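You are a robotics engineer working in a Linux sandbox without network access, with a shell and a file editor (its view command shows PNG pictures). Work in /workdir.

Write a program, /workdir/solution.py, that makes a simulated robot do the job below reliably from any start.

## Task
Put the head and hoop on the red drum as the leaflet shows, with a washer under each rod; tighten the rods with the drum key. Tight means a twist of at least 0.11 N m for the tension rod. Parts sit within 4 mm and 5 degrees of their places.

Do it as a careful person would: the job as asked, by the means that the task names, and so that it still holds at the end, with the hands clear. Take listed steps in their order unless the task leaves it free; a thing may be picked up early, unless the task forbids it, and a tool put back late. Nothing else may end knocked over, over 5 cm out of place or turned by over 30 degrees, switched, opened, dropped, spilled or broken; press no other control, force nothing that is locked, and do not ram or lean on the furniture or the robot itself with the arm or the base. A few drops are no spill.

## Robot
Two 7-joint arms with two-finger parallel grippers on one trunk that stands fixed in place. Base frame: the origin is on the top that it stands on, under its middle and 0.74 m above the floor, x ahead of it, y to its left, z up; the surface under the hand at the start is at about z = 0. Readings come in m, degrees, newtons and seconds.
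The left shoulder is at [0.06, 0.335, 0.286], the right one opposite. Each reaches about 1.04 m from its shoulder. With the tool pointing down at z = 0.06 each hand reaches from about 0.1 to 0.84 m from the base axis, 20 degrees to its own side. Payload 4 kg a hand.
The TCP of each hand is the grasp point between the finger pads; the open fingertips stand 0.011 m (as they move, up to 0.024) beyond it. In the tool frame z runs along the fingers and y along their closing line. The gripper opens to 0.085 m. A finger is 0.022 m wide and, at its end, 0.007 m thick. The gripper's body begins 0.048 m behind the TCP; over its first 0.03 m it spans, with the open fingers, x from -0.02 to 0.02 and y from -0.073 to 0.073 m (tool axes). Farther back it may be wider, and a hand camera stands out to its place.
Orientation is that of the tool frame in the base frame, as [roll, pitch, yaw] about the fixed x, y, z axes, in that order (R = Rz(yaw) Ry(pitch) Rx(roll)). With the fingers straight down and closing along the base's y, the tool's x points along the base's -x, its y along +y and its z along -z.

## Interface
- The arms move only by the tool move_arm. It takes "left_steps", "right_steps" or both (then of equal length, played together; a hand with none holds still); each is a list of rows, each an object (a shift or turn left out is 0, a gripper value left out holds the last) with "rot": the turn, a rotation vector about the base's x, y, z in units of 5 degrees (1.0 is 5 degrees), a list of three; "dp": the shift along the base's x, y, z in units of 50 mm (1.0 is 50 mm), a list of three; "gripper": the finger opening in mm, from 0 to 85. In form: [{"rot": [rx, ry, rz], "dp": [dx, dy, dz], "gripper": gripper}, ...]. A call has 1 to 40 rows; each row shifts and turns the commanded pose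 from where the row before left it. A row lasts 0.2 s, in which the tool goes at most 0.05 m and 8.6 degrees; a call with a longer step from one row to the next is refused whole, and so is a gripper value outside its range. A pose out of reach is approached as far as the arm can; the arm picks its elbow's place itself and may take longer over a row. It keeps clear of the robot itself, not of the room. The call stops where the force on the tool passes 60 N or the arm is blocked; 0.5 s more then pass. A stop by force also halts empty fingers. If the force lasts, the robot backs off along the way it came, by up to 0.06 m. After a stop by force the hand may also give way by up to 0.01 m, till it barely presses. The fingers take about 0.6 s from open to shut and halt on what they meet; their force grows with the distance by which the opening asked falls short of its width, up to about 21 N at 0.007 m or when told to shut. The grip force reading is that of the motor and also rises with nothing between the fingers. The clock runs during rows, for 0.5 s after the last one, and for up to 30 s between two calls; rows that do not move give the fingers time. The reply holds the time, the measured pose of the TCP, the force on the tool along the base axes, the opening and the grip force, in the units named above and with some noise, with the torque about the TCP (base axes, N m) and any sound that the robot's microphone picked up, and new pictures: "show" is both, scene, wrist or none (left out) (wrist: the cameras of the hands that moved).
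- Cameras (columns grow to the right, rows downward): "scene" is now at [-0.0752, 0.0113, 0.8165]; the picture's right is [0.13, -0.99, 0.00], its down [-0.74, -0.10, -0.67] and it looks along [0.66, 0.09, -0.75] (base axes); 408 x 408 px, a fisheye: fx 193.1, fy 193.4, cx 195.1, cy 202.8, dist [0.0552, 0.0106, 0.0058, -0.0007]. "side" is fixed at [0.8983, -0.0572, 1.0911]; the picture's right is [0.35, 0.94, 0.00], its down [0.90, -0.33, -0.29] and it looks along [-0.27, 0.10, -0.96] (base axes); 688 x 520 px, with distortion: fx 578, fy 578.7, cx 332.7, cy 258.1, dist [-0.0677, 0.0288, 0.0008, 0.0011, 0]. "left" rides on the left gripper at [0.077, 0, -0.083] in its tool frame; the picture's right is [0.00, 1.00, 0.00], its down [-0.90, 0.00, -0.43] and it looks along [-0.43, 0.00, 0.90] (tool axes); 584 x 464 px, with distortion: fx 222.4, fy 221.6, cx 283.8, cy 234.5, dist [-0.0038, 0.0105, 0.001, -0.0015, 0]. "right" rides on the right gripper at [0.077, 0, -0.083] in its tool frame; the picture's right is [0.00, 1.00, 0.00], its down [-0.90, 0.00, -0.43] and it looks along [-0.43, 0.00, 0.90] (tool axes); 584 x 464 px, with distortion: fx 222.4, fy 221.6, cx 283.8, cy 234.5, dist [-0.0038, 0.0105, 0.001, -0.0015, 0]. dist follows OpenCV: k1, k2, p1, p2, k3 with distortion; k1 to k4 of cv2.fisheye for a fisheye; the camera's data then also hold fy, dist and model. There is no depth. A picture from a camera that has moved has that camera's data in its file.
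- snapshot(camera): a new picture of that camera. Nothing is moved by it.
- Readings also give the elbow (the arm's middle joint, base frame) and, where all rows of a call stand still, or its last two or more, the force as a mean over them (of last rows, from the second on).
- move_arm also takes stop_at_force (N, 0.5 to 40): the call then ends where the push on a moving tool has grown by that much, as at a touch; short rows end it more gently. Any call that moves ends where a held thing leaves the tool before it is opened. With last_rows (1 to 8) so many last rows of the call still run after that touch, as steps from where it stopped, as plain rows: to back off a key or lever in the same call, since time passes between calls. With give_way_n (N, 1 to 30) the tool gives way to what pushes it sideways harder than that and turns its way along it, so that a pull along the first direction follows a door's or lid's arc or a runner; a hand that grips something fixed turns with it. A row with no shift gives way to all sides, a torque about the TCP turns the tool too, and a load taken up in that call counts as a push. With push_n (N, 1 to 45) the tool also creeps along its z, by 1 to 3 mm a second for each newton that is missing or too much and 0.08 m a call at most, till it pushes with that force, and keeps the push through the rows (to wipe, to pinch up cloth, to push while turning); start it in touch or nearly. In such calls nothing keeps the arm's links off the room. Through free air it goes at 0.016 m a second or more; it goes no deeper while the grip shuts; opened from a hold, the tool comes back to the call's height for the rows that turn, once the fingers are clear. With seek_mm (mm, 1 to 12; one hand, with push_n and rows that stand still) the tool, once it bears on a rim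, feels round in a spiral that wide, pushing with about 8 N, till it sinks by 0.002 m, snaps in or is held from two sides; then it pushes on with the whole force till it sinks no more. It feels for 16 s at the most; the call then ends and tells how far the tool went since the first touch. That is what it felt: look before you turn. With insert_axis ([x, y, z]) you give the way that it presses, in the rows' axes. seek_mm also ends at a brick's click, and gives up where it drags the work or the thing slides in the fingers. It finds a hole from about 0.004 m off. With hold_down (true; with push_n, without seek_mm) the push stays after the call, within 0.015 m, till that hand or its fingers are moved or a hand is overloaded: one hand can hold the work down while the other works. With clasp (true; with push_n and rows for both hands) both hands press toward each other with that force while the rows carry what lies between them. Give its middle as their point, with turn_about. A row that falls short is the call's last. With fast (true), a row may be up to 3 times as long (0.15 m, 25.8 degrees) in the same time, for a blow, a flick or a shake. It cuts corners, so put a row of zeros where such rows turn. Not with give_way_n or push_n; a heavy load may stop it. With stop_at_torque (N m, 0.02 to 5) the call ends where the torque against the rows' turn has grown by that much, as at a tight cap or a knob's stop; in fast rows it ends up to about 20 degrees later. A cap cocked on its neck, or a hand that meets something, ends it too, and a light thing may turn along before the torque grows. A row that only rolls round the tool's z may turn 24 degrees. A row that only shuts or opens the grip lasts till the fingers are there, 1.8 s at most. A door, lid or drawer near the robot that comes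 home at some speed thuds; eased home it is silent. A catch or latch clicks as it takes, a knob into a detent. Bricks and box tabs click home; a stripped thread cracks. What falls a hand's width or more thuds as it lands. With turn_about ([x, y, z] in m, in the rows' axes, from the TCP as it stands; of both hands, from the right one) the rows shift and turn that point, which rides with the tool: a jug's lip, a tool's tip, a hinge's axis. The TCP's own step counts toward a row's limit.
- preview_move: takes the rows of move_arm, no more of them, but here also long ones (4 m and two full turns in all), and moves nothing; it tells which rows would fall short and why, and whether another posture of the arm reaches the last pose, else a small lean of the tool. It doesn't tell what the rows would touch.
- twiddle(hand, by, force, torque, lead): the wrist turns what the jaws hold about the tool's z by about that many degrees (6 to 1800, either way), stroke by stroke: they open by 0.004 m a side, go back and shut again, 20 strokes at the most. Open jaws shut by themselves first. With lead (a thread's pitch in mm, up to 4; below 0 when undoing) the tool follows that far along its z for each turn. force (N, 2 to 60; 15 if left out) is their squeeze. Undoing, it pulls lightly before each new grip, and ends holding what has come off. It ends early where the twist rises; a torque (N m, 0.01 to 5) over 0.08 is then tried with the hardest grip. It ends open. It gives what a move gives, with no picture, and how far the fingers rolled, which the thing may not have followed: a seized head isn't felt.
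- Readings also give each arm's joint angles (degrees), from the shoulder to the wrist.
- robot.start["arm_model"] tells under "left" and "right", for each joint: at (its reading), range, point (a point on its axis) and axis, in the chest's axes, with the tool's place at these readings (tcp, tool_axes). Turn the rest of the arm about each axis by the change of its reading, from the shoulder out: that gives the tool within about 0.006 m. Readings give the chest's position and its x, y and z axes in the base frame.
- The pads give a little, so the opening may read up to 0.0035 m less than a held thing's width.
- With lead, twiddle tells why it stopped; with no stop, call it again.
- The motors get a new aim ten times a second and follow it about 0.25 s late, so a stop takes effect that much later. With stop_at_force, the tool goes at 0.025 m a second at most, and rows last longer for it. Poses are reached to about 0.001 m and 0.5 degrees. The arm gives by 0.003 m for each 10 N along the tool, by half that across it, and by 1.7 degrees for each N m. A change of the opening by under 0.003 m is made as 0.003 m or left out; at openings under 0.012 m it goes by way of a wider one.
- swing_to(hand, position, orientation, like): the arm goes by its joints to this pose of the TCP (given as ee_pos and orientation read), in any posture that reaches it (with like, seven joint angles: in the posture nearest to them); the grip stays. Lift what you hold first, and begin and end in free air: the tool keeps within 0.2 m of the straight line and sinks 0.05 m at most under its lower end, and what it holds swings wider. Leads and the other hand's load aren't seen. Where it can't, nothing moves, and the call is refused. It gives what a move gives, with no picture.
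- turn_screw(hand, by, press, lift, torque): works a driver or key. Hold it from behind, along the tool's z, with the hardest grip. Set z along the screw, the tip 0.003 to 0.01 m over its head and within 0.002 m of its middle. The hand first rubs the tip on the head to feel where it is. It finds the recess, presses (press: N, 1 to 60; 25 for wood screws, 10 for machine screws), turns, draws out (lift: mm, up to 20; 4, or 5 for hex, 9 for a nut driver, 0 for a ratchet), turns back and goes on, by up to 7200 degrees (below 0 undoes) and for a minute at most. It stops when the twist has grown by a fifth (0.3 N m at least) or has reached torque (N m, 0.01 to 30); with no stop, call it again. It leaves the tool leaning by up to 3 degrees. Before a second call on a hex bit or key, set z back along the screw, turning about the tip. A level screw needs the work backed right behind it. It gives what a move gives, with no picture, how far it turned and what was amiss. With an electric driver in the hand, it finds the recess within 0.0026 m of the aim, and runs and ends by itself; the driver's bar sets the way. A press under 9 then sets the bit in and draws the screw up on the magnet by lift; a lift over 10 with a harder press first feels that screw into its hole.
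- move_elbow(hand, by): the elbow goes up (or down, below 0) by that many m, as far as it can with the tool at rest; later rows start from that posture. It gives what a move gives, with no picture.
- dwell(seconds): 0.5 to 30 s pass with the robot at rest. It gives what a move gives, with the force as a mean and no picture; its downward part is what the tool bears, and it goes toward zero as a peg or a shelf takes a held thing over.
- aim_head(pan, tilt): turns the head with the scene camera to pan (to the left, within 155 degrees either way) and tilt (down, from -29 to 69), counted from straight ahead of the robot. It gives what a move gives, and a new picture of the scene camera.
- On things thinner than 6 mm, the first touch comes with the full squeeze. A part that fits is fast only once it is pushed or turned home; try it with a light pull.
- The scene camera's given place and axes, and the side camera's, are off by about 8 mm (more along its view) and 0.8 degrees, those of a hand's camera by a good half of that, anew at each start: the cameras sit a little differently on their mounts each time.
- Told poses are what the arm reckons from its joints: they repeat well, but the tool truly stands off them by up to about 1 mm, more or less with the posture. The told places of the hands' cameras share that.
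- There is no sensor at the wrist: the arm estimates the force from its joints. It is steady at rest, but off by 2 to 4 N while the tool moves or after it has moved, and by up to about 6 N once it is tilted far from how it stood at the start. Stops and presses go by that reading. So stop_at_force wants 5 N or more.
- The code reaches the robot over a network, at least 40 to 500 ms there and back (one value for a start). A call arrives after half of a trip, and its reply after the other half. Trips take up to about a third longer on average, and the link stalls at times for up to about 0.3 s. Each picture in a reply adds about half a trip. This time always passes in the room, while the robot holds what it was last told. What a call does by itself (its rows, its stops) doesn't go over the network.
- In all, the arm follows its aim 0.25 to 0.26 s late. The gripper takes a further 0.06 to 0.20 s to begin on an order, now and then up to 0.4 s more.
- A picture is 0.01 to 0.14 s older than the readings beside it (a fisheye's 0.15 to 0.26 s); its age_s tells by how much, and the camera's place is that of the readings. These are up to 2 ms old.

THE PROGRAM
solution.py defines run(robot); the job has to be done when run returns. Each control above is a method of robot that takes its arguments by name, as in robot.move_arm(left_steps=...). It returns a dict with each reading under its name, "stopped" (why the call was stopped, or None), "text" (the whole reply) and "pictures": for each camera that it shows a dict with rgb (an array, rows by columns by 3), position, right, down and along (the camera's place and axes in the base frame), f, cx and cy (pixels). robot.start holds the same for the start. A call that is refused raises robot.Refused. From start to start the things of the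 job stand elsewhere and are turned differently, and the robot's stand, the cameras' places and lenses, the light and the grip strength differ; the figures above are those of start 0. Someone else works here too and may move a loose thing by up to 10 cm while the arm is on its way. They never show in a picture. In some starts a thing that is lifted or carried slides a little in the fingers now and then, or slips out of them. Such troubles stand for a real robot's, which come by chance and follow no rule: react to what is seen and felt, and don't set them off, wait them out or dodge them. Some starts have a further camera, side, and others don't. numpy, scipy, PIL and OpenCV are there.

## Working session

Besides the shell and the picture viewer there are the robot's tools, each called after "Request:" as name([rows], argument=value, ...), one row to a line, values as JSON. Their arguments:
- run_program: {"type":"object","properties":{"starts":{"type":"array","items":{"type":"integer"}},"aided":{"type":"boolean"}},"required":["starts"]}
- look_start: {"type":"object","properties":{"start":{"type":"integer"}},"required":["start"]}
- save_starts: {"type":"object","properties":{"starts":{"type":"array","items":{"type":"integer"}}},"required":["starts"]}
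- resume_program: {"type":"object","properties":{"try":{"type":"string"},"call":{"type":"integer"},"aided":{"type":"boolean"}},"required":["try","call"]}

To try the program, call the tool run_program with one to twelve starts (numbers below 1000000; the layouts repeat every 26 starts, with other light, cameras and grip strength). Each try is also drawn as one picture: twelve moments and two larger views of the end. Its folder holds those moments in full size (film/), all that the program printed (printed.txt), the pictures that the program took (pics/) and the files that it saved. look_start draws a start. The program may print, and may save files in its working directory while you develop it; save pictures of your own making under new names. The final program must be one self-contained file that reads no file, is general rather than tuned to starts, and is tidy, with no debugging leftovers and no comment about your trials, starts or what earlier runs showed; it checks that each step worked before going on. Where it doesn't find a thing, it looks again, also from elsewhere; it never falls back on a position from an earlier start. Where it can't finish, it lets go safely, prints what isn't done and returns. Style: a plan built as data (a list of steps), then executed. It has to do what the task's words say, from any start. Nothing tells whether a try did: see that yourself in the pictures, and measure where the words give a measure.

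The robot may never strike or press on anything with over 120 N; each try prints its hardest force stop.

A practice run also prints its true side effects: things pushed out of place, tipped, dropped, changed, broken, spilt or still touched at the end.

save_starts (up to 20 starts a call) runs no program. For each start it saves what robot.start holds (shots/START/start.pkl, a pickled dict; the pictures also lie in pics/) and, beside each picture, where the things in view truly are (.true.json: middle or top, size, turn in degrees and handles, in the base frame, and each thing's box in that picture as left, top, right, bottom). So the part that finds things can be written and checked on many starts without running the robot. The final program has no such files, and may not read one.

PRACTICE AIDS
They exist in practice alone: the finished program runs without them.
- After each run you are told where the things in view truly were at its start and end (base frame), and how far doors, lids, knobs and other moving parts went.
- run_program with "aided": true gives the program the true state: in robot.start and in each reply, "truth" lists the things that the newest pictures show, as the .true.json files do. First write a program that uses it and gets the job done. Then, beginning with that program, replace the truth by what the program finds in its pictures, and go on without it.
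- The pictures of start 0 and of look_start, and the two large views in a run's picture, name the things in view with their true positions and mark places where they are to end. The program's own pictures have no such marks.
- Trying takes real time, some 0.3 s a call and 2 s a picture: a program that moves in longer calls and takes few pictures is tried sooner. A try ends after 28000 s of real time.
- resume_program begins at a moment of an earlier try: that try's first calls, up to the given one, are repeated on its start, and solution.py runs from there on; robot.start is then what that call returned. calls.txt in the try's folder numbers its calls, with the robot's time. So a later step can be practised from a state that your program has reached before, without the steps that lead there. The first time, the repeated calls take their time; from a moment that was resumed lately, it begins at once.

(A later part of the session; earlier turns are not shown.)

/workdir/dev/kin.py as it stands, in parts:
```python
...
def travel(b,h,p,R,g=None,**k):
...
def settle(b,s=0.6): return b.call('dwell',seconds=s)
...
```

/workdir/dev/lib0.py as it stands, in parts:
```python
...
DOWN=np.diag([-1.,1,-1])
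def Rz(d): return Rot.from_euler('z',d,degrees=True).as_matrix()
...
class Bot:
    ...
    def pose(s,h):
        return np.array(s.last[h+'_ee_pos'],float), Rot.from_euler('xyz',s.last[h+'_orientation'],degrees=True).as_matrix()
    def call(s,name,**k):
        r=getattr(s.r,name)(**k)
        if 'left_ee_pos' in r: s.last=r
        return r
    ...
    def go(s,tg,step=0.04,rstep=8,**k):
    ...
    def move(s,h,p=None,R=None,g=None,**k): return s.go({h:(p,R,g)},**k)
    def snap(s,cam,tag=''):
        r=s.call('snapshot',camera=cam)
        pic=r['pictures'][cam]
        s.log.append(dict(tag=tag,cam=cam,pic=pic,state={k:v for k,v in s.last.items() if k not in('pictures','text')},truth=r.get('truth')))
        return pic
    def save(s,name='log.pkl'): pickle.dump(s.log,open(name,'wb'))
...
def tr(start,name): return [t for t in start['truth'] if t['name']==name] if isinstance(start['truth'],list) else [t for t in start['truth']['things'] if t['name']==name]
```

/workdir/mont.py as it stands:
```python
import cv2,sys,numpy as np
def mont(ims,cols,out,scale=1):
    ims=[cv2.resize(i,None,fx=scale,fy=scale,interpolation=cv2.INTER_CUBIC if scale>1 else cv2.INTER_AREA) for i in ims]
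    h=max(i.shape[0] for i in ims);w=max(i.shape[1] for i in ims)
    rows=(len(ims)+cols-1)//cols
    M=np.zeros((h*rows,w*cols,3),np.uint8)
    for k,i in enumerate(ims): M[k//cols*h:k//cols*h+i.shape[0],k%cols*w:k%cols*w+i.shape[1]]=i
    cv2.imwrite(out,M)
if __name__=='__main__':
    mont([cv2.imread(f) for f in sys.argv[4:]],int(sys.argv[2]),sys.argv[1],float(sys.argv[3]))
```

Request:
run_program(starts=[0], aided=true)

```text
start 0: the program ran to its end; ended at 193 s after 158 calls; force stops 0; side effects: none; picture: runs/005_start0/film.png
truly, at the start (base frame, m): drum shell middle [0.511, -0.05, 0.05], turned 80.0 degrees; drum head middle [0.56, -0.295, 0.069], turned 90.0 degrees; drum hoop middle [0.556, 0.313, 0.015], turned -84.0 degrees; sleeved washer middle [0.694, -0.17, 0.033], turned 90.0 degrees; sleeved washer middle [0.694, -0.132, 0.033], turned 90.0 degrees; sleeved washer middle [0.694, -0.094, 0.033], turned 90.0 degrees; sleeved washer middle [0.694, -0.056, 0.033], turned 90.0 degrees; tension rod middle [0.694, -0.018, 0.03], turned 90.0 degrees; tension rod middle [0.694, 0.02, 0.03], turned 90.0 degrees; tension rod middle [0.694, 0.058, 0.03], turned 90.0 degrees; tension rod middle [0.694, 0.096, 0.03], turned 90.0 degrees; leaflet middle [0.224, 0.027, 0.133], turned 100.0 degrees; drum key middle [0.694, 0.145, 0.05], turned -180.0 degrees
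truly, at the end (base frame, m): drum shell middle [0.511, -0.05, 0.05], turned 80.0 degrees; drum head middle [0.56, -0.295, 0.069], turned 90.0 degrees; drum hoop middle [0.556, 0.313, 0.015], turned -84.0 degrees; sleeved washer middle [0.694, -0.17, 0.033], turned 90.0 degrees; sleeved washer middle [0.694, -0.132, 0.033], turned 90.0 degrees; sleeved washer middle [0.694, -0.094, 0.033], turned 90.0 degrees; sleeved washer middle [0.694, -0.056, 0.033], turned 90.0 degrees; tension rod middle [0.694, -0.018, 0.03], turned 90.0 degrees; tension rod middle [0.694, 0.02, 0.03], turned 90.0 degrees; tension rod middle [0.694, 0.058, 0.03], turned 90.0 degrees; tension rod middle [0.694, 0.096, 0.03], turned 90.0 degrees; leaflet middle [0.224, 0.027, 0.133], turned 100.0 degrees; drum key middle [0.694, 0.145, 0.05], turned -180.0 degrees; microphone barrel middle [0.34, -0.63, 0.052], turned -90.0 degrees
] pred [-27.  55.  -1.  71. -31.  67. -59.] 
t=151.8 left at [0.6571 0.4384 0.0782] err [-0.9 -0.6 -0.5] 0.2 F [0.5, 0.7, 1.3] q [-18.4, 83.0, -2.0, 5.5, -15.5, 116.4, -37.1] pred [-18.  83.  -3.   5. -15. 117. -37.] 
t=155.6 left at [0.62   0.4076 0.0623] err [-0.3  0.  -0.1] 0.33 F [1.9, 0.5, -0.4] q [-11.1, 49.0, -5.7, 78.8, 5.4, 52.5, 3.5] pred [-10.  49.  -3.  79.   3.  53.   5.] 
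t=158.7 left at [0.66   0.2494 0.1998] err [ 0.  -0.6 -0.2] 0.14 F [2.0, 0.2, 0.2] q [5.2, 45.5, -5.4, 57.9, 4.1, 76.6, -10.0] pred [  5.  46.  -6.  58.   4.  77. -10.] 
t=160.3 left at [0.6819 0.1204 0.1031] err [0.4 0.4 0.6] 0.37 F [1.2, 0.6, 0.6] q [17.1, 58.2, -4.2, 49.8, 4.2, 72.1, -20.5] pred [ 17.  58.  -5.  50.   4.  72. -21.] 
t=162.7 left at [0.6689 0.1216 0.0976] err [0.5 1.6 0.2] 0.37 F [0.8, 1.3, 0.6] q [21.0, 47.1, -0.6, 76.7, 8.4, 42.6, -27.1] pred [ 21.  47.  -1.  77.   9.  42. -27.] 
t=166.9 left at [0.693  0.1326 0.1018] err [-1.   0.1 -0.6] 0.1 F [0.5, 0.6, 0.3] q [23.2, 59.6, 17.3, 47.5, -15.4, 74.6, -100.1] pred [  23.   60.   17.   47.  -15.   75. -100.] 
t=170.1 left at [0.6938 0.1774 0.1129] err [-0.2  0.5 -0.1] 0.2 F [-0.8, 1.9, 1.5] q [0.0, 56.4, 0.8, 59.6, -33.6, 68.0, -75.6] pred [  0.  56.   1.  59. -33.  68. -76.] 
t=173.1 left at [0.62   0.1506 0.2498] err [ 0.   0.6 -0.2] 0.46 F [1.3, 1.4, -0.7] q [25.1, 41.3, 16.3, 57.4, -10.5, 82.6, -101.7] pred [  25.   41.   16.   57.  -11.   83. -101.] 
t=174.9 left at [ 0.5108 -0.0205  0.2425] err [-0.2 -1.  -0.2] 0.32 F [0.8, -0.9, -0.7] q [45.2, 38.9, 15.5, 63.1, -9.9, 79.3, -120.9] pred [  45.   39.   15.   63.  -10.   79. -121.] 
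t=177.4 left at [ 0.511  -0.0029  0.2079] err [0.  0.2 0.7] 0.19 F [-0.7, 0.6, 0.8] q [34.9, 33.4, 9.5, 81.3, -21.4, 60.5, -107.3] pred [  35.   33.    9.   82.  -21.   60. -107.] 
t=181.7 left at [ 0.5294 -0.05    0.2151] err [ 0.8  0.  -0.6] 0.42 F [-0.2, 1.1, -1.3] q [35.9, 45.0, -6.3, 56.2, 4.1, 79.1, -41.2] pred [ 37.  45.  -5.  57.   4.  79. -41.] 
t=185.1 left at [ 0.5092 -0.0476  0.2171] err [-0.4  0.   0.1] 0.41 F [-0.6, 2.4, 0.0] q [26.0, 37.0, -22.1, 74.8, 12.1, 60.9, 12.1] pred [ 26.  37. -23.  74.  12.  61.  12.] 
t=188.5 left at [ 0.502  -0.0653  0.2153] err [-0.2 -0.1 -0.4] 0.35 F [1.5, -0.6, -1.7] q [27.4, 47.0, -33.2, 58.6, 23.7, 80.5, 64.5] pred [ 27.  47. -34.  59.  24.  80.  64.] 
t=191.9 left at [ 0.4799 -0.0496  0.2426] err [-0.6  0.4 -0.1] 0.25 F [0.5, 1.5, -1.8] q [20.6, 45.7, -48.4, 63.2, 32.7, 83.6, 117.4] pred [ 21.  46. -47.  63.  32.  84. 118.]
```

```bash
cd /workdir; cat > vis.py <<'E'
import numpy as np, cv2, pickle
from scipy.spatial.transform import Rotation as Rot
from mont import mont
def load(run): return pickle.load(open(f'/workdir/runs/{run}/log.pkl','rb'))
def bgr(p): return np.ascontiguousarray(p['rgb'][...,::-1])
def campose(p,cal=None):
    R=np.array([p['right'],p['down'],p['along']],float).T; U,_,V=np.linalg.svd(R); R=U@V; t=np.array(p['position'],float)
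    if cal is not None: t=t+R@cal[:3]; R=R@Rot.from_rotvec(cal[3:6]).as_matrix()
    return t,R
def proj(p,X,cal=None):
    t,R=campose(p,cal); c=(X-t)@R; x=c[...,0]/c[...,2]; y=c[...,1]/c[...,2]; r2=x*x+y*y
    k1,k2,p1,p2,k3=p['dist']; g=1+k1*r2+k2*r2**2+k3*r2**3
    u=x*g+2*p1*x*y+p2*(r2+2*x*x); v=y*g+p1*(r2+2*y*y)+2*p2*x*y
    return np.stack([p['f']*u+p['cx'],p['fy']*v+p['cy']],-1)
def ray(p,uv,cal=None):
    t,R=campose(p,cal); K=np.array([[p['f'],0,p['cx']],[0,p['fy'],p['cy']],[0,0,1]])
    n=cv2.undistortPoints(np.array(uv,float).reshape(-1,1,2),K,np.array(p['dist'],float)).reshape(-1,2)
    return t,np.c_[n,np.ones(len(n))]@R.T
def onz(p,uv,z,cal=None):
    t,d=ray(p,uv,cal); return t+d*((z-t[2])/d[:,2:3])
def circ(c,r,z,n=180): a=np.arange(n)*2*np.pi/n; return np.c_[c[0]+r*np.cos(a),c[1]+r*np.sin(a),np.full(n,z)]
def samp(img,uv): return cv2.remap(img,uv[...,0].astype(np.float32),uv[...,1].astype(np.float32),cv2.INTER_CUBIC)
E
python3 -c "
from vis import *
L=load('005_start0')
print([(i,l['tag']) for i,l in enumerate(L)])
mont([bgr(L[i]['pic']) for i in (1,5,9,10,11,20,23,27,32,34,35,37,38,40,41,43)],4,'v/a.png',0.8)"
```

```text
[(0, 'head'), (1, 'head'), (2, 'head'), (3, 'head'), (4, 'head'), (5, 'head'), (6, 'head'), (7, 'head'), (8, 'head'), (9, 'headrim'), (10, 'shell'), (11, 'shell'), (12, 'shell'), (13, 'shell'), (14, 'shell'), (15, 'shell'), (16, 'lug'), (17, 'lug'), (18, 'lug'), (19, 'lug'), (20, 'lug'), (21, 'rack'), (22, 'rack'), (23, 'rack'), (24, 'rack'), (25, 'hoop'), (26, 'hoop'), (27, 'hoop'), (28, 'hoop'), (29, 'hoop'), (30, 'hoop'), (31, 'hoop'), (32, 'hoop'), (33, 'hoop'), (34, 'ear'), (35, 'ear'), (36, 'ear'), (37, 'ear'), (38, 'ear'), (39, 'ear'), (40, 'key'), (41, 'key'), (42, 'key'), (43, 'key'), (44, 'shell'), (45, 'shell'), (46, 'shell'),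 (47, 'shell'), (48, 'shell'), (49, 'shell')]
```

View /workdir/v/a.png

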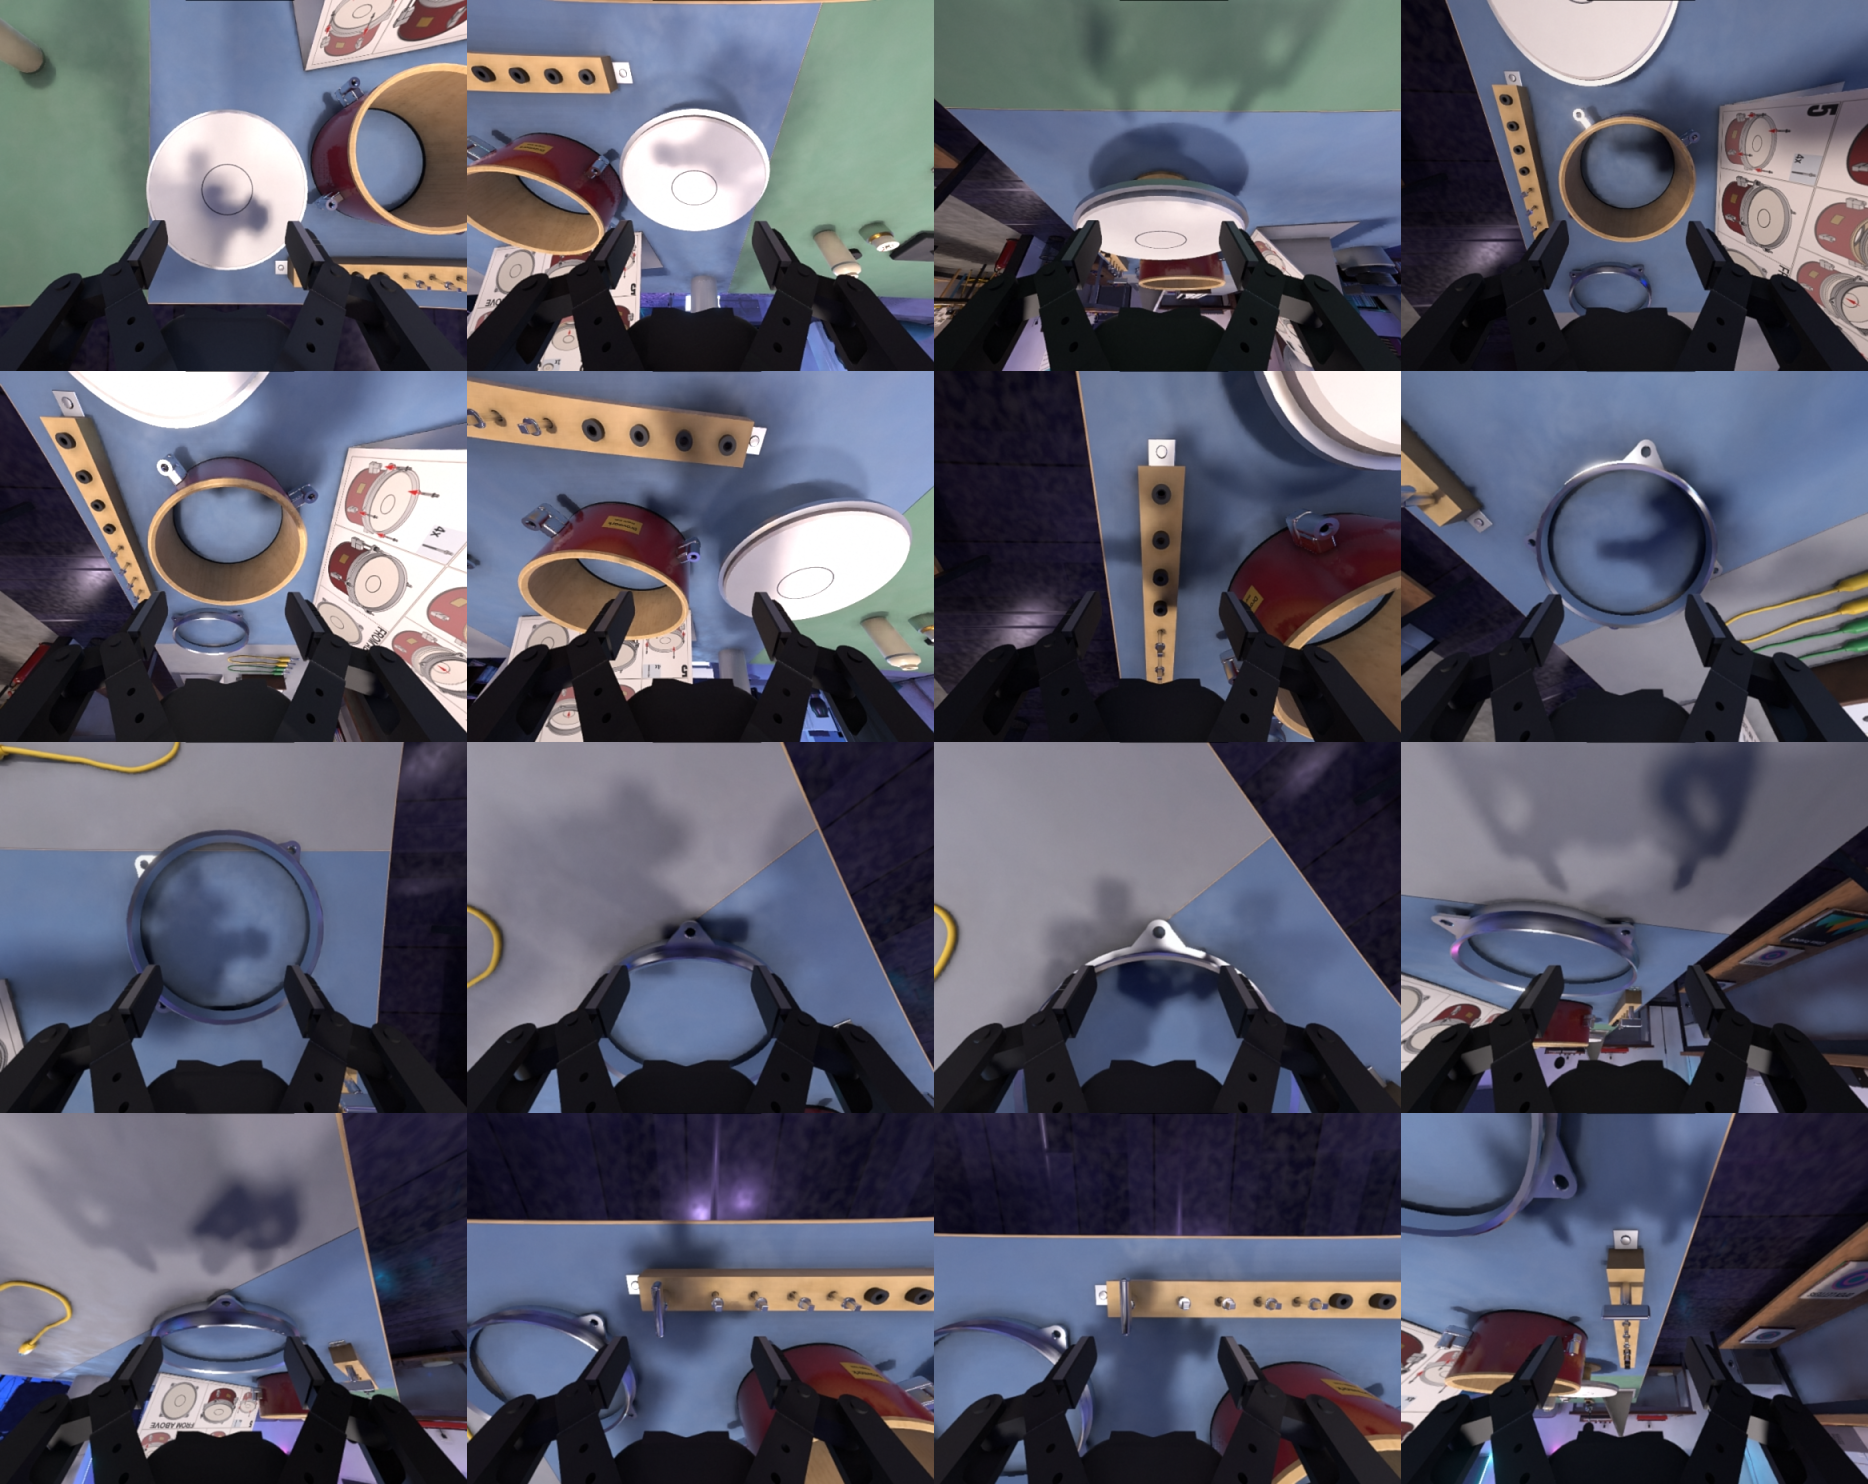

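```bash
cd /workdir; cat > cal1.py <<'E'
from vis import *
from scipy.optimize import least_squares
from scipy.ndimage import gaussian_filter1d
L=load('005_start0')
def fingermask(uv):
    u,v=uv[...,0],uv[...,1]
    return (u>4)&(u<580)&(v>4)&((v<268)|((v<380)&(abs(u-284)<66)))
def edges(p,X,cal,kind,w):
    uv=proj(p,X,cal); t=np.roll(uv,-1,0)-np.roll(uv,1,0); t/=np.linalg.norm(t,axis=1)[:,None]; n=np.c_[t[:,1],-t[:,0]]
    n*=np.sign(((uv-uv.mean(0))*n).sum(1).mean())
    s=np.arange(-w,w+.01,.25); pr=samp(p['rgb'].astype(np.float32),uv[:,None]+n[:,None]*s[None,:,None])
    if kind=='line':
        g=gaussian_filter1d(np.log(pr.mean(2).clip(0)+8),3,axis=1,order=2)
    elif kind=='wood_in':   # wood inside, other outside
        g=-gaussian_filter1d(pr[...,1]*1.0+0.3*pr[...,0]-0.6*pr[...,2],2.5,axis=1,order=1)
    elif kind=='rise': g=gaussian_filter1d(pr.mean(2),2.5,axis=1,order=1)
    elif kind=='fall': g=-gaussian_filter1d(pr.mean(2),2.5,axis=1,order=1)
    k=g[:,2:-2].argmax(1)+2; i=np.arange(len(k)); a,b,c=g[i,k-1],g[i,k],g[i,k+1]
    d=s[k]+.25*.5*(a-c)/np.minimum(a-2*b+c,-1e-9)
    ok=fingermask(uv)&(abs(d)<w-.6)
    return uv+n*d[:,None],n,ok
if __name__=='__main__':
  x=np.r_[np.zeros(6),0.56,-0.295,0.078,0.031]
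  V=[L[i]['pic'] for i in range(9)]
  for w in (12,8,4,3,3):
    E=[edges(p,circ(x[6:8],x[9],x[8],90),x[:6],'line',w) for p in V]
    f=lambda x:np.concatenate([(((proj(p,circ(x[6:8],x[9],x[8],90),x[:6])-e)*n).sum(1))[ok] for p,(e,n,ok) in zip(V,E)])
    r=least_squares(f,x,loss='soft_l1',f_scale=.3,x_scale=1e-3); x=r.x
    print(np.round(x*1000,2),np.median(abs(f(x))))
E
python3 cal1.py
```

```text
[ 3.6000e-01 -2.9000e-01 -9.2800e+00  1.0360e+01  1.1900e+00  3.1200e+00
  5.5979e+02 -2.9453e+02  7.7070e+01  3.2620e+01] 0.08474639680793383
[ 4.1000e-01 -5.4000e-01 -9.8200e+00  9.2400e+00  1.0100e+00 -1.8500e+00
  5.5979e+02 -2.9454e+02  7.7120e+01  3.2760e+01] 0.08772384007328886
[ 3.9000e-01 -5.4000e-01 -9.8400e+00  9.2100e+00  1.1000e+00 -2.2400e+00
  5.5980e+02 -2.9454e+02  7.7130e+01  3.2760e+01] 0.08317189067603706
[ 3.9000e-01 -5.4000e-01 -9.8500e+00  9.2300e+00  1.0800e+00 -2.2400e+00
  5.5980e+02 -2.9454e+02  7.7130e+01  3.2760e+01] 0.08278789599692606
[ 3.9000e-01 -5.4000e-01 -9.8400e+00  9.2300e+00  1.0800e+00 -2.2200e+00
  5.5980e+02 -2.9454e+02  7.7130e+01  3.2760e+01] 0.08345416349449773
```

```bash
cd /workdir; cat > prof.py <<'E'
from cal1 import *
calR=np.array([.39,-.54,-9.84,9.23,1.08,-2.22])*1e-3
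def rzmap(V,cal,c,rs,zs,na=72):
    M=np.zeros((len(zs),len(rs))); a=np.arange(na)*2*np.pi/na
    for p in V:
        g=np.log(cv2.GaussianBlur(p['rgb'].astype(np.float32),(0,0),.5)+10)
        G=np.sqrt((cv2.Scharr(g,-1,1,0)**2+cv2.Scharr(g,-1,0,1)**2).sum(2))/32
        G=np.minimum(G,.12)
        Z,R=np.meshgrid(zs,rs,indexing='ij')
        for t in a:
            X=np.stack([c[0]+R*np.cos(t),c[1]+R*np.sin(t),Z],-1); uv=proj(p,X,cal)
            if fingermask(uv).all():
                s=samp(G,uv); M+=s
    return M
def show(M,rs,zs,S=5):
    im=((M-M.min())/(M.max()-M.min()))**1.5*255; im=cv2.applyColorMap(im.astype(np.uint8),cv2.COLORMAP_INFERNO)[::-1]
    im=cv2.resize(im,None,fx=S,fy=S,interpolation=cv2.INTER_CUBIC); d=rs[1]-rs[0]
    for r in np.arange(np.ceil(rs[0]*500)*2,rs[-1]*1000,2):
        x=int(((r/1000-rs[0])/d+.5)*S); cv2.line(im,(x,0),(x,6),(255,255,255)); cv2.putText(im,str(int(r)),(x-10,18),0,.35,(255,255,255))
        for z in np.arange(np.ceil(zs[0]*500)*2,zs[-1]*1000,2):
            y=im.shape[0]-int(((z/1000-zs[0])/d+.5)*S); cv2.circle(im,(x,y),1,(0,255,0),-1); cv2.putText(im,str(int(z)),(0,y+4),0,.35,(255,255,255))
    return im
if __name__=='__main__':
  st=.00025
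  rs=np.arange(.088,.116,st); zs=np.arange(.052,.084,st)
  a=show(rzmap([L[i]['pic'] for i in list(range(10))+[16,17,18,19,20,21,22,23]],calR,(.5598,-.2945),rs,zs),rs,zs)
  rs=np.arange(.082,.110,st); zs=np.arange(.084,.108,st)
  b=show(rzmap([L[i]['pic'] for i in range(0,25)],calR,(.5108,-.0497),rs,zs),rs,zs)
  zs=np.arange(-.01,.012,st)
  c=show(rzmap([L[i]['pic'] for i in range(0,25)],calR,(.5108,-.0497),rs,zs),rs,zs)
  mont([a,b,c],3,'v/a.png')
E
python3 prof.py
```

```text
(no output)
```

View /workdir/v/a.png

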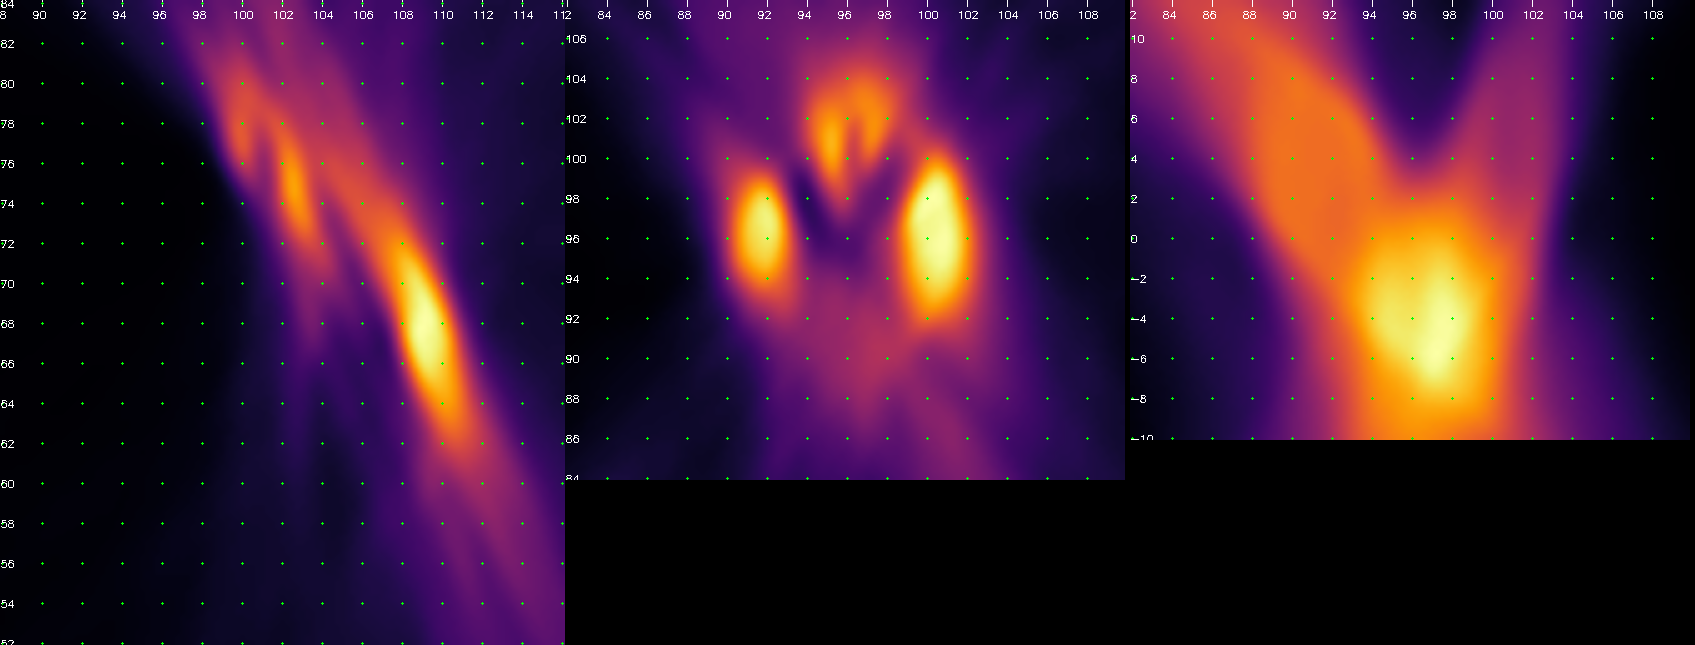

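```bash
cd /workdir; cat > bundle.py <<'E'
from vis import *
from scipy.optimize import least_squares
import sys,itertools
def tracks(V,cal):
    sift=cv2.SIFT_create(contrastThreshold=.02,enable_precise_upscale=True); F=[]
    for p in V:
        k,d=sift.detectAndCompute(cv2.cvtColor(p['rgb'],cv2.COLOR_RGB2GRAY),None)
        uv=np.array([a.pt for a in k]); sz=np.array([a.size for a in k]); ok=((uv[:,1]<268)|((uv[:,1]<380)&(abs(uv[:,0]-284)<66)))&(sz<12)
        F.append((uv[ok],d[ok]))
    M=[]
    for i,j in itertools.combinations(range(len(V)),2):
        m=cv2.BFMatcher().knnMatch(F[i][1],F[j][1],k=2); m=[a for a,b in m if a.distance<.7*b.distance]
        if len(m)<3: continue
        a=F[i][0][[x.queryIdx for x in m]]; b=F[j][0][[x.trainIdx for x in m]]
        e,X=epi(V[i],V[j],a,b,cal); ok=(abs(e)<3)&(X[:,2]>-.02)&(X[:,2]<.28)
        if ok.sum()>=3: M.append((i,j,a[ok],b[ok]))
    return M
def adj(p,x):
    if len(x)<=6: return p
    q=dict(p); q['f']=p['f']*(1+x[6]); q['fy']=p['fy']*(1+x[6]); q['cx']=p['cx']+200*x[7]; q['cy']=p['cy']+200*x[8]; q['dist']=np.array(p['dist'])+[x[9],0,0,0,0]; return q
def epi(p,q,a,b,x):
    t,d=ray(adj(p,x),a,x[:6]); s,e=ray(adj(q,x),b,x[:6]); n=np.cross(d,e); nn=np.linalg.norm(n,axis=1)
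    u=(np.cross(s-t,e)*n).sum(1)/nn**2; v=(np.cross(s-t,d)*n).sum(1)/nn**2
    return ((s-t)*n).sum(1)/nn/(abs(u)+abs(v))*2*222,t+d*u[:,None]
if __name__=='__main__':
  L=load('005_start0')
  for h,c0 in (('right',np.array([.39,-.54,-9.84,9.23,1.08,-2.22])*1e-3),('left',np.zeros(6))):
    V=[l['pic'] for l in L if l['cam']==h]
    x=c0
    for it in range(2):
        M=tracks(V,x[:6]); print(h,len(M),sum(len(m[2]) for m in M))
        f=lambda x:np.concatenate([epi(V[i],V[j],a,b,x)[0] for i,j,a,b in M])
        x=least_squares(f,x[:6],loss='cauchy',f_scale=.3,x_scale=1e-3).x; print(np.round(x*1e3,2),np.median(abs(f(x))))
    r=least_squares(f,np.r_[x,0,0,0,0],loss='cauchy',f_scale=.3,x_scale=1e-3); print(np.round(r.x*1e3,2),np.median(abs(f(r.x))), np.round(np.sqrt(np.diag(np.linalg.inv(r.jac.T@r.jac)))*300,2))
E
python3 bundle.py
```

```text
right 48 593
[ 0.65  0.35 -8.95 12.46  0.2  -4.57] 0.22547182530621948
right 47 591
[ 0.65  0.38 -8.95 12.46  0.22 -4.68] 0.2215950366108985
[ 0.71  0.64 -8.84 12.79 -0.14 -4.56 -1.33 -0.24  0.56  1.4 ] 0.21521077922795256 [0.1  0.18 0.1  0.6  0.32 0.52 0.88 0.48 1.04 0.89]
left 20 337
[ 2.76 -1.63 -4.6   2.54 -2.18 -2.89] 0.19118347199591687
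left 23 463
[ 3.51 -1.23 -5.22  3.7  -4.44 -0.61] 0.19860153044613058
[  2.88  -1.49 -14.     1.79  -3.63  -1.93  21.66  -1.76   2.92  27.87] 0.18685116270511481 [0.2  0.32 1.92 1.34 0.61 1.05 5.79 0.9  1.92 7.17]
```

```bash
cd /workdir; cat > cal2.py <<'E'
from cal1 import *
from bundle import tracks,epi
from prof import rzmap,show
VR=[l['pic'] for l in L if l['cam']=='right']; VL=[l['pic'] for l in L if l['cam']=='left']
x=np.r_[np.array([0.65,0.38,-8.95,12.46,0.22,-4.68, 3.51,-1.23,-5.22,3.7,-4.44,-0.61])*1e-3, .56,-.295,.078,.033, .511,-.05,.096,.0995]
MR=tracks(VR,x[:6]); ML=tracks(VL,x[6:12])
items=[(L[i]['pic'],0,12,'line') for i in range(9)]+[(L[i]['pic'],0,16,'wood_in') for i in list(range(10,16))+[1,8,7]]+[(L[i]['pic'],6,16,'wood_in') for i in range(44,50)]
C=lambda x,o:circ(x[o:o+2],x[o+3],x[o+2],120)
for w in (5,3,2.5):
    E=[edges(p,C(x,o),x[c:c+6],k,w) for p,c,o,k in items]
    def parts(x): return [(((proj(p,C(x,o),x[c:c+6])-e)*n).sum(1))[ok] for (p,c,o,k),(e,n,ok) in zip(items,E)]
    f=lambda x:np.concatenate(parts(x)+[epi(VR[i],VR[j],a,b,x[:6])[0] for i,j,a,b in MR]+[epi(VL[i],VL[j],a,b,x[6:12])[0] for i,j,a,b in ML])
    x=least_squares(f,x,loss='cauchy',f_scale=.3,x_scale=1e-3).x
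    print(np.round(x*1000,2).tolist(),np.median(abs(f(x))))
print(np.round([np.median(abs(r)) for r in parts(x)],2))
np.save('cal0.npy',x)
st=.00025
rs=np.arange(.092,.120,st); zs=np.arange(-.004,.036,st)
best=max(((rzmap(VL[:9],x[6:12],(.556+dx,.313+dy),rs[::2],zs[::8],24)**4).sum(),dx,dy) for dx in np.arange(-3,4)*.0004 for dy in np.arange(-3,4)*.0004); print(best)
a=show(rzmap(VL[:19],x[6:12],(.556+best[1],.313+best[2]),rs,zs),rs,zs)
rs=np.arange(.082,.110,st); zs=np.arange(.084,.108,st)
b=show(rzmap(VR,x[:6],x[16:18],rs,zs),rs,zs)
rs=np.arange(.088,.116,st); zs=np.arange(.052,.084,st)
c=show(rzmap(VR[:10]+VR[16:24],x[:6],x[12:14],rs,zs),rs,zs)
mont([a,b,c],3,'v/a.png')
E
python3 cal2.py
```

```text
[0.6, 0.15, -9.0, 12.35, 0.18, -3.7, 3.27, -1.59, -5.86, 4.35, -4.07, 0.01, 559.78, -294.52, 77.01, 32.63, 510.66, -49.53, 96.61, 99.95] 0.18619289600580835
[0.59, 0.16, -9.01, 12.37, 0.25, -3.82, 3.27, -1.59, -5.8, 4.32, -4.07, 0.03, 559.78, -294.52, 77.0, 32.64, 510.64, -49.55, 96.63, 99.95] 0.1831578479265371
[0.59, 0.16, -9.01, 12.38, 0.24, -3.81, 3.27, -1.58, -5.83, 4.36, -4.05, 0.04, 559.78, -294.52, 77.0, 32.64, 510.65, -49.54, 96.62, 99.95] 0.1834044610792928
[0.06 0.07 0.14 0.07 0.13 0.08 0.11 0.13 0.06 0.16 0.31 0.54 0.27 0.21
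 0.16 0.15 0.46  nan 0.44 0.72 0.69 0.46 0.53 0.28]
(np.float64(30686735.72294072), np.float64(-0.0004), np.float64(0.0004))
numpy/_core/fromnumeric.py:3860: RuntimeWarning: Mean of empty slice.
  return _methods._mean(a, axis=axis, dtype=dtype,
numpy/_core/_methods.py:144: RuntimeWarning: invalid value encountered in scalar divide
  ret = ret.dtype.type(ret / rcount)
```

View /workdir/v/a.png

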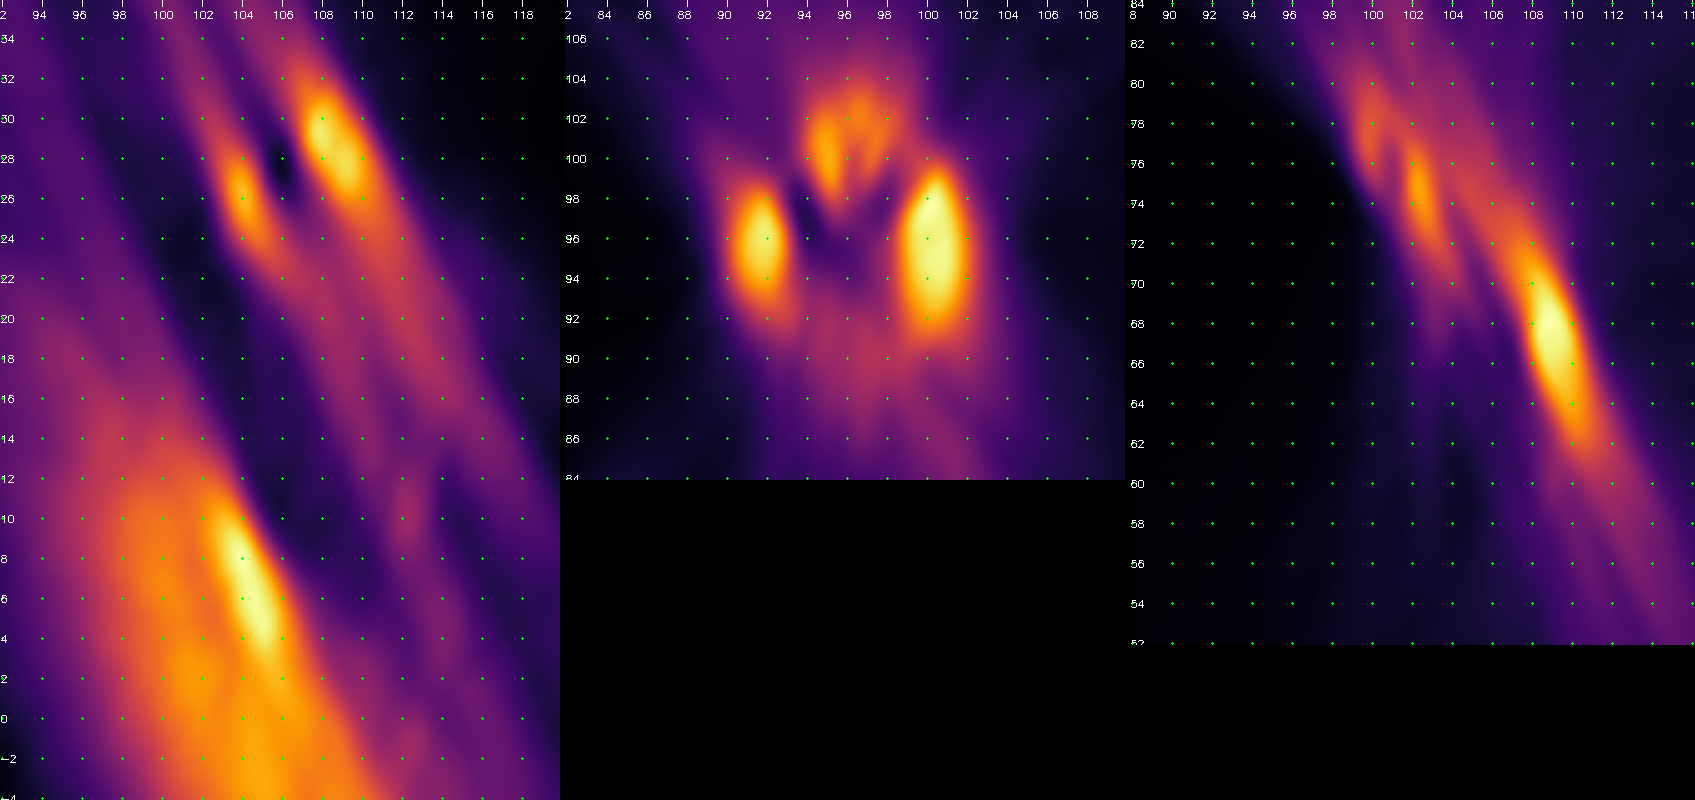

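```bash
cd /workdir; cat >> vis.py <<'E'
def ortho(p,cal,c,ex,ey,half,res=.0001,grid=.005,hy=None):
    hy=hy or half
    s=np.arange(-half,half,res); t=np.arange(-hy,hy,res); U,V=np.meshgrid(s,t[::-1])
    X=np.array(c)+U[...,None]*np.array(ex)+V[...,None]*np.array(ey)
    im=samp(bgr(p),proj(p,X,cal)); im=(255*(im/255.)**.75).astype(np.uint8)
    if grid:
      for a in np.arange(-10,11)*grid:
        for b in np.arange(-10,11)*grid:
            cv2.circle(im,(int(round((a+half)/res)),int(round((hy-b)/res))-1),2 if a==0 and b==0 else 1,(0,255,0),-1)
    return im
E
python3 -c "
from vis import *
L=load('005_start0'); x=np.load('cal0.npy'); cr,cl=x[:6],x[6:12]
a=np.radians(-55); er=np.array([np.cos(a),np.sin(a),0]); et=np.array([-np.sin(a),np.cos(a),0]); ez=np.array([0,0,1.])
c=np.r_[x[16:18],0.066]+.122*er
ims=[ortho(L[i]['pic'],cr,c,et,er,.018) for i in (16,17,18,19,20)]
a=np.radians(51); er=np.array([np.cos(a),np.sin(a),0]); et=np.array([-np.sin(a),np.cos(a),0])
c=np.r_[.5556,.3134,0.005]+.122*er
ims+=[ortho(L[i]['pic'],cl,c,et,er,.018) for i in (34,35,36,38,39)]
ims+=[ortho(L[i]['pic'],cl,[.694,.145,.05],[1,0,0],ez,.036,.0002) for i in (43,42)]
ims+=[ortho(L[i]['pic'],cl,[.694,.096,.04],[0,1,0],ez,.036,.0002) for i in (40,)]
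ims+=[ortho(L[i]['pic'],cr,[.694,-.094,.038],[0,1,0],[1,0,0],.018) for i in (21,23)]
mont(ims,5,'v/a.png')"
```

```text
(no output)
```

View /workdir/v/a.png

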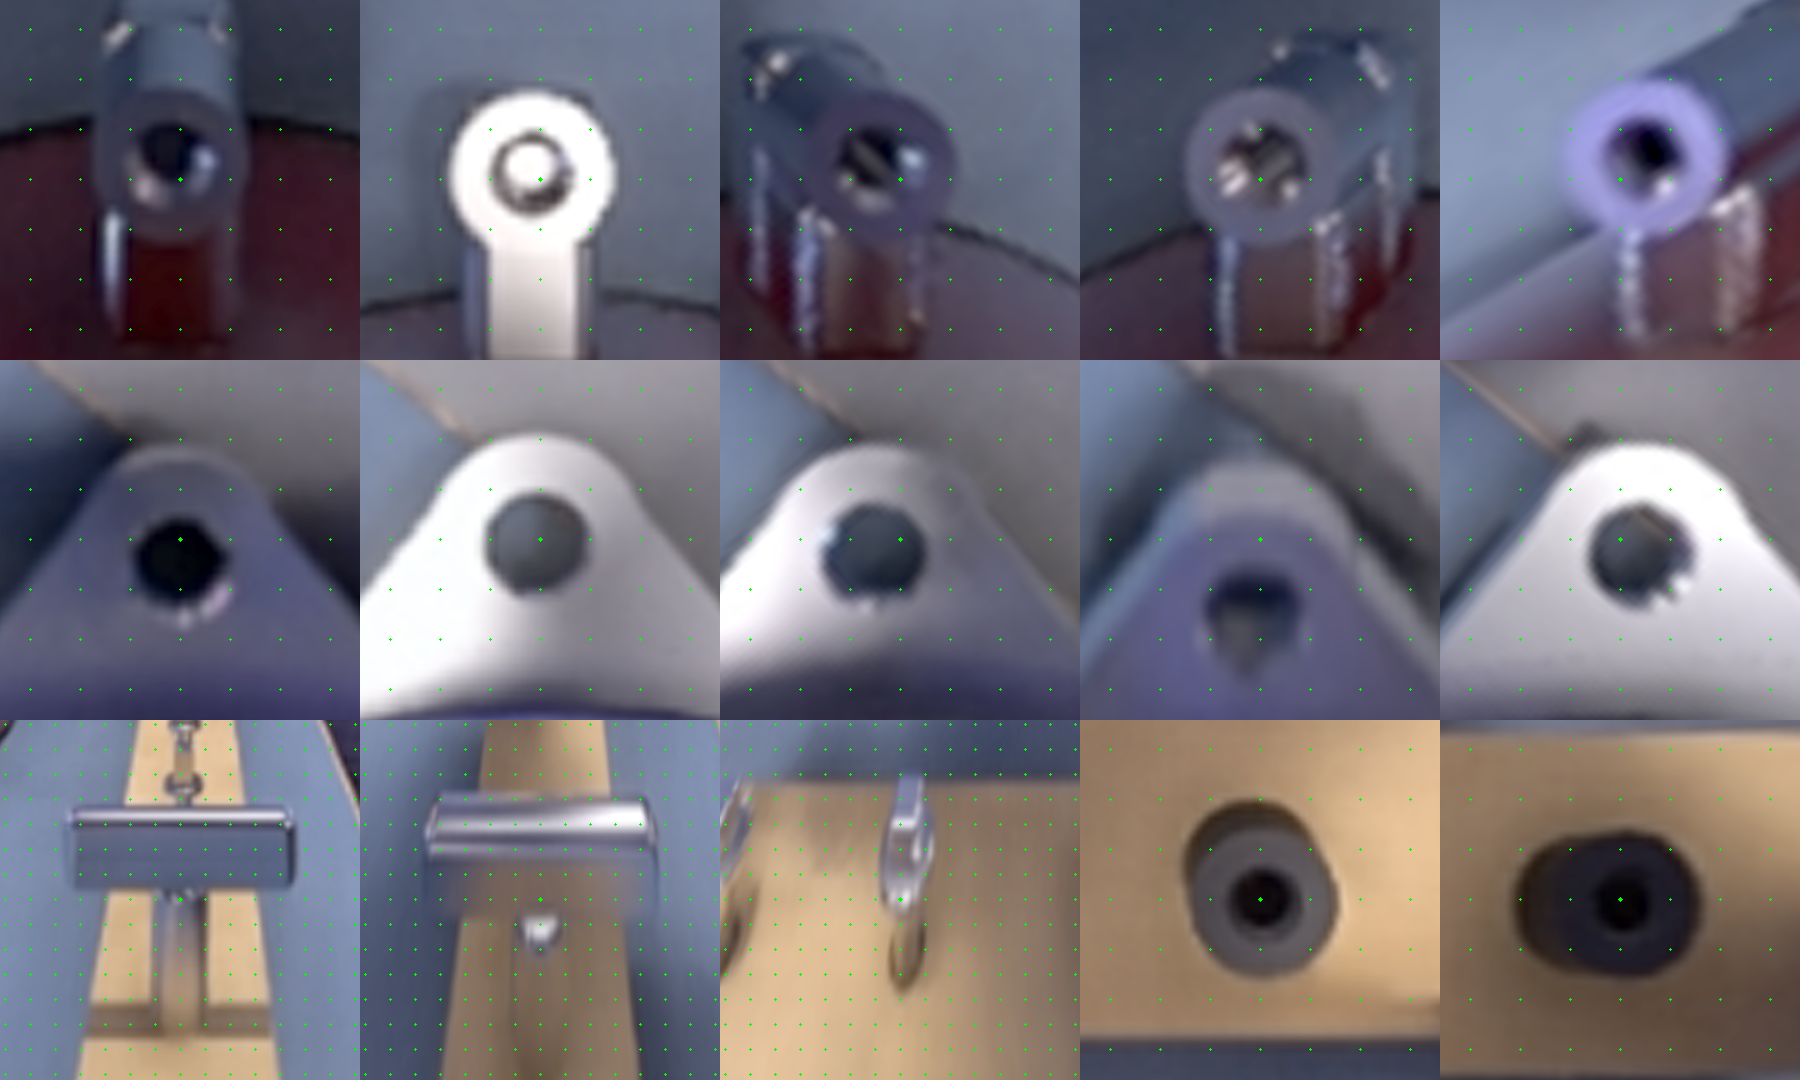

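```bash
cd /workdir; cat >> dev/kin.py <<'E'
def tool(cam_az,lean=0,lean_az=0):
    """camera side points to cam_az; top of the tool leans toward lean_az"""
    a=np.radians(lean_az)
    return Rot.from_rotvec(np.radians(lean)*np.array([-np.sin(a),np.cos(a),0])).as_matrix()@Rz(cam_az-180)@DOWN
def U(a): return np.array([np.cos(np.radians(a)),np.sin(np.radians(a)),0])
EZ=np.array([0,0,1.])
def tip(w): return 0.011+np.sqrt(.05715**2-(w/2-.0049)**2)-.043
def grip(b,h,g):
    r=b.call('move_arm',**{h+'_steps':[{'gripper':g}]}); print('grip',h,g,r[h+'_grip_width'],r[h+'_grasp_force'],r['stopped'] or ''); return r
def show(b,r=None):
    r=r or b.last
    print(' t',r['time'],*[f"{h[0]} {r[h+'_ee_pos']} {r[h+'_orientation']} F{r[h+'_contact_force']} T{r[h+'_ft_torque']} w{r[h+'_grip_width']} {r[h+'_grasp_force']} |" for h in('left','right')],r['stopped'] or '')
    ex=[l for l in r['text'].split('\n') if not l.startswith(('time','left_','right_','chest','head pan','left joints','right joints'))]
    if ex: print('   >>',ex)
def truth(b,*names,cam='side'):
    r=b.call('snapshot',camera=cam)
    for t in r['truth']:
        if t['name'] in names: print('   T',t['name'],t['centre'],t['yaw'],t['tilt'],t['foot_top_z'])
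    return r['truth']
E
cat > dev/e3.py <<'E'
def run(robot):
    b=Bot(robot)
    H=np.array(tr(robot.start,'drum head')[0]['centre']); S=np.array(tr(robot.start,'drum shell')[0]['centre']); O=np.array(tr(robot.start,'drum hoop')[0]['centre'])
    travel(b,'left',[0.45,0.3,0.3],tool(0))
    travel(b,'right',[0.5,-0.5,0.2],tool(135))
    for w in (85,50,14,0):
        travel(b,'right',[0.5,-0.5,0.035],tool(135),g=w); settle(b,1); show(b)
        b.move('right',[0.5,-0.5,0.005],stop_at_force=6,step=.002); show(b); settle(b); show(b); print('model',tip(w/1000))
    travel(b,'right',[0.5,-0.5,0.2],tool(135))
    al=140; lean=15; w=.04
    def poses(c,al,zb,gap):
        out={}
        for h,a in (('left',al),('right',al+180)):
            R=tool(a+180,lean,a)
            contact=np.array([c[0],c[1],zb])+U(a)*(np.sqrt(.1085**2-(w/2)**2)+gap)
            out[h]=(contact-R@np.array([0.011,0,tip(w)-.006]),R,40)
        return out
    P=poses(H,al,0.16,.006)
    travel(b,'right',*P['right']); travel(b,'left',*P['left'])
    b.go(poses(H,al,0.06,.006)); settle(b); show(b)
    b.go(poses(H,al,0.06,.001),step=.002); settle(b); show(b)
    b.snap('left');b.snap('right');b.snap('side')
    def carry(d,n,**k):
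        mid=(b.pose('left')[0]+b.pose('right')[0])/2-b.pose('right')[0]
        rows=[{'dp':list(map(float,np.array(d)/n/.05))}]*n
        r=b.call('move_arm',left_steps=rows,right_steps=rows,clasp=True,push_n=8,turn_about=list(map(float,mid)),**k); show(b); truth(b,'drum head','drum shell')
    carry([0,0,0],6)
    carry([0,0,.07],10)
    b.snap('left');b.snap('right')
    carry([S[0]-H[0],S[1]-H[1],0],15)
    b.snap('left');b.snap('right')
    carry([0,0,-.03],10)
    carry([0,0,-.022],15,stop_at_force=6)
    settle(b); show(b)
    b.snap('left');b.snap('right')
    b.go({h:(b.pose(h)[0]+U(a)*.008,None,None) for h,a in (('left',al),('right',al+180))},step=.002); truth(b,'drum head','drum shell')
    b.go({h:(b.pose(h)[0]+EZ*.1,None,None) for h in ('left','right')}); truth(b,'drum head','drum shell')
    b.save()
E
cat dev/lib0.py dev/kin.py dev/e3.py > solution.py
```

```text
(no output)
```

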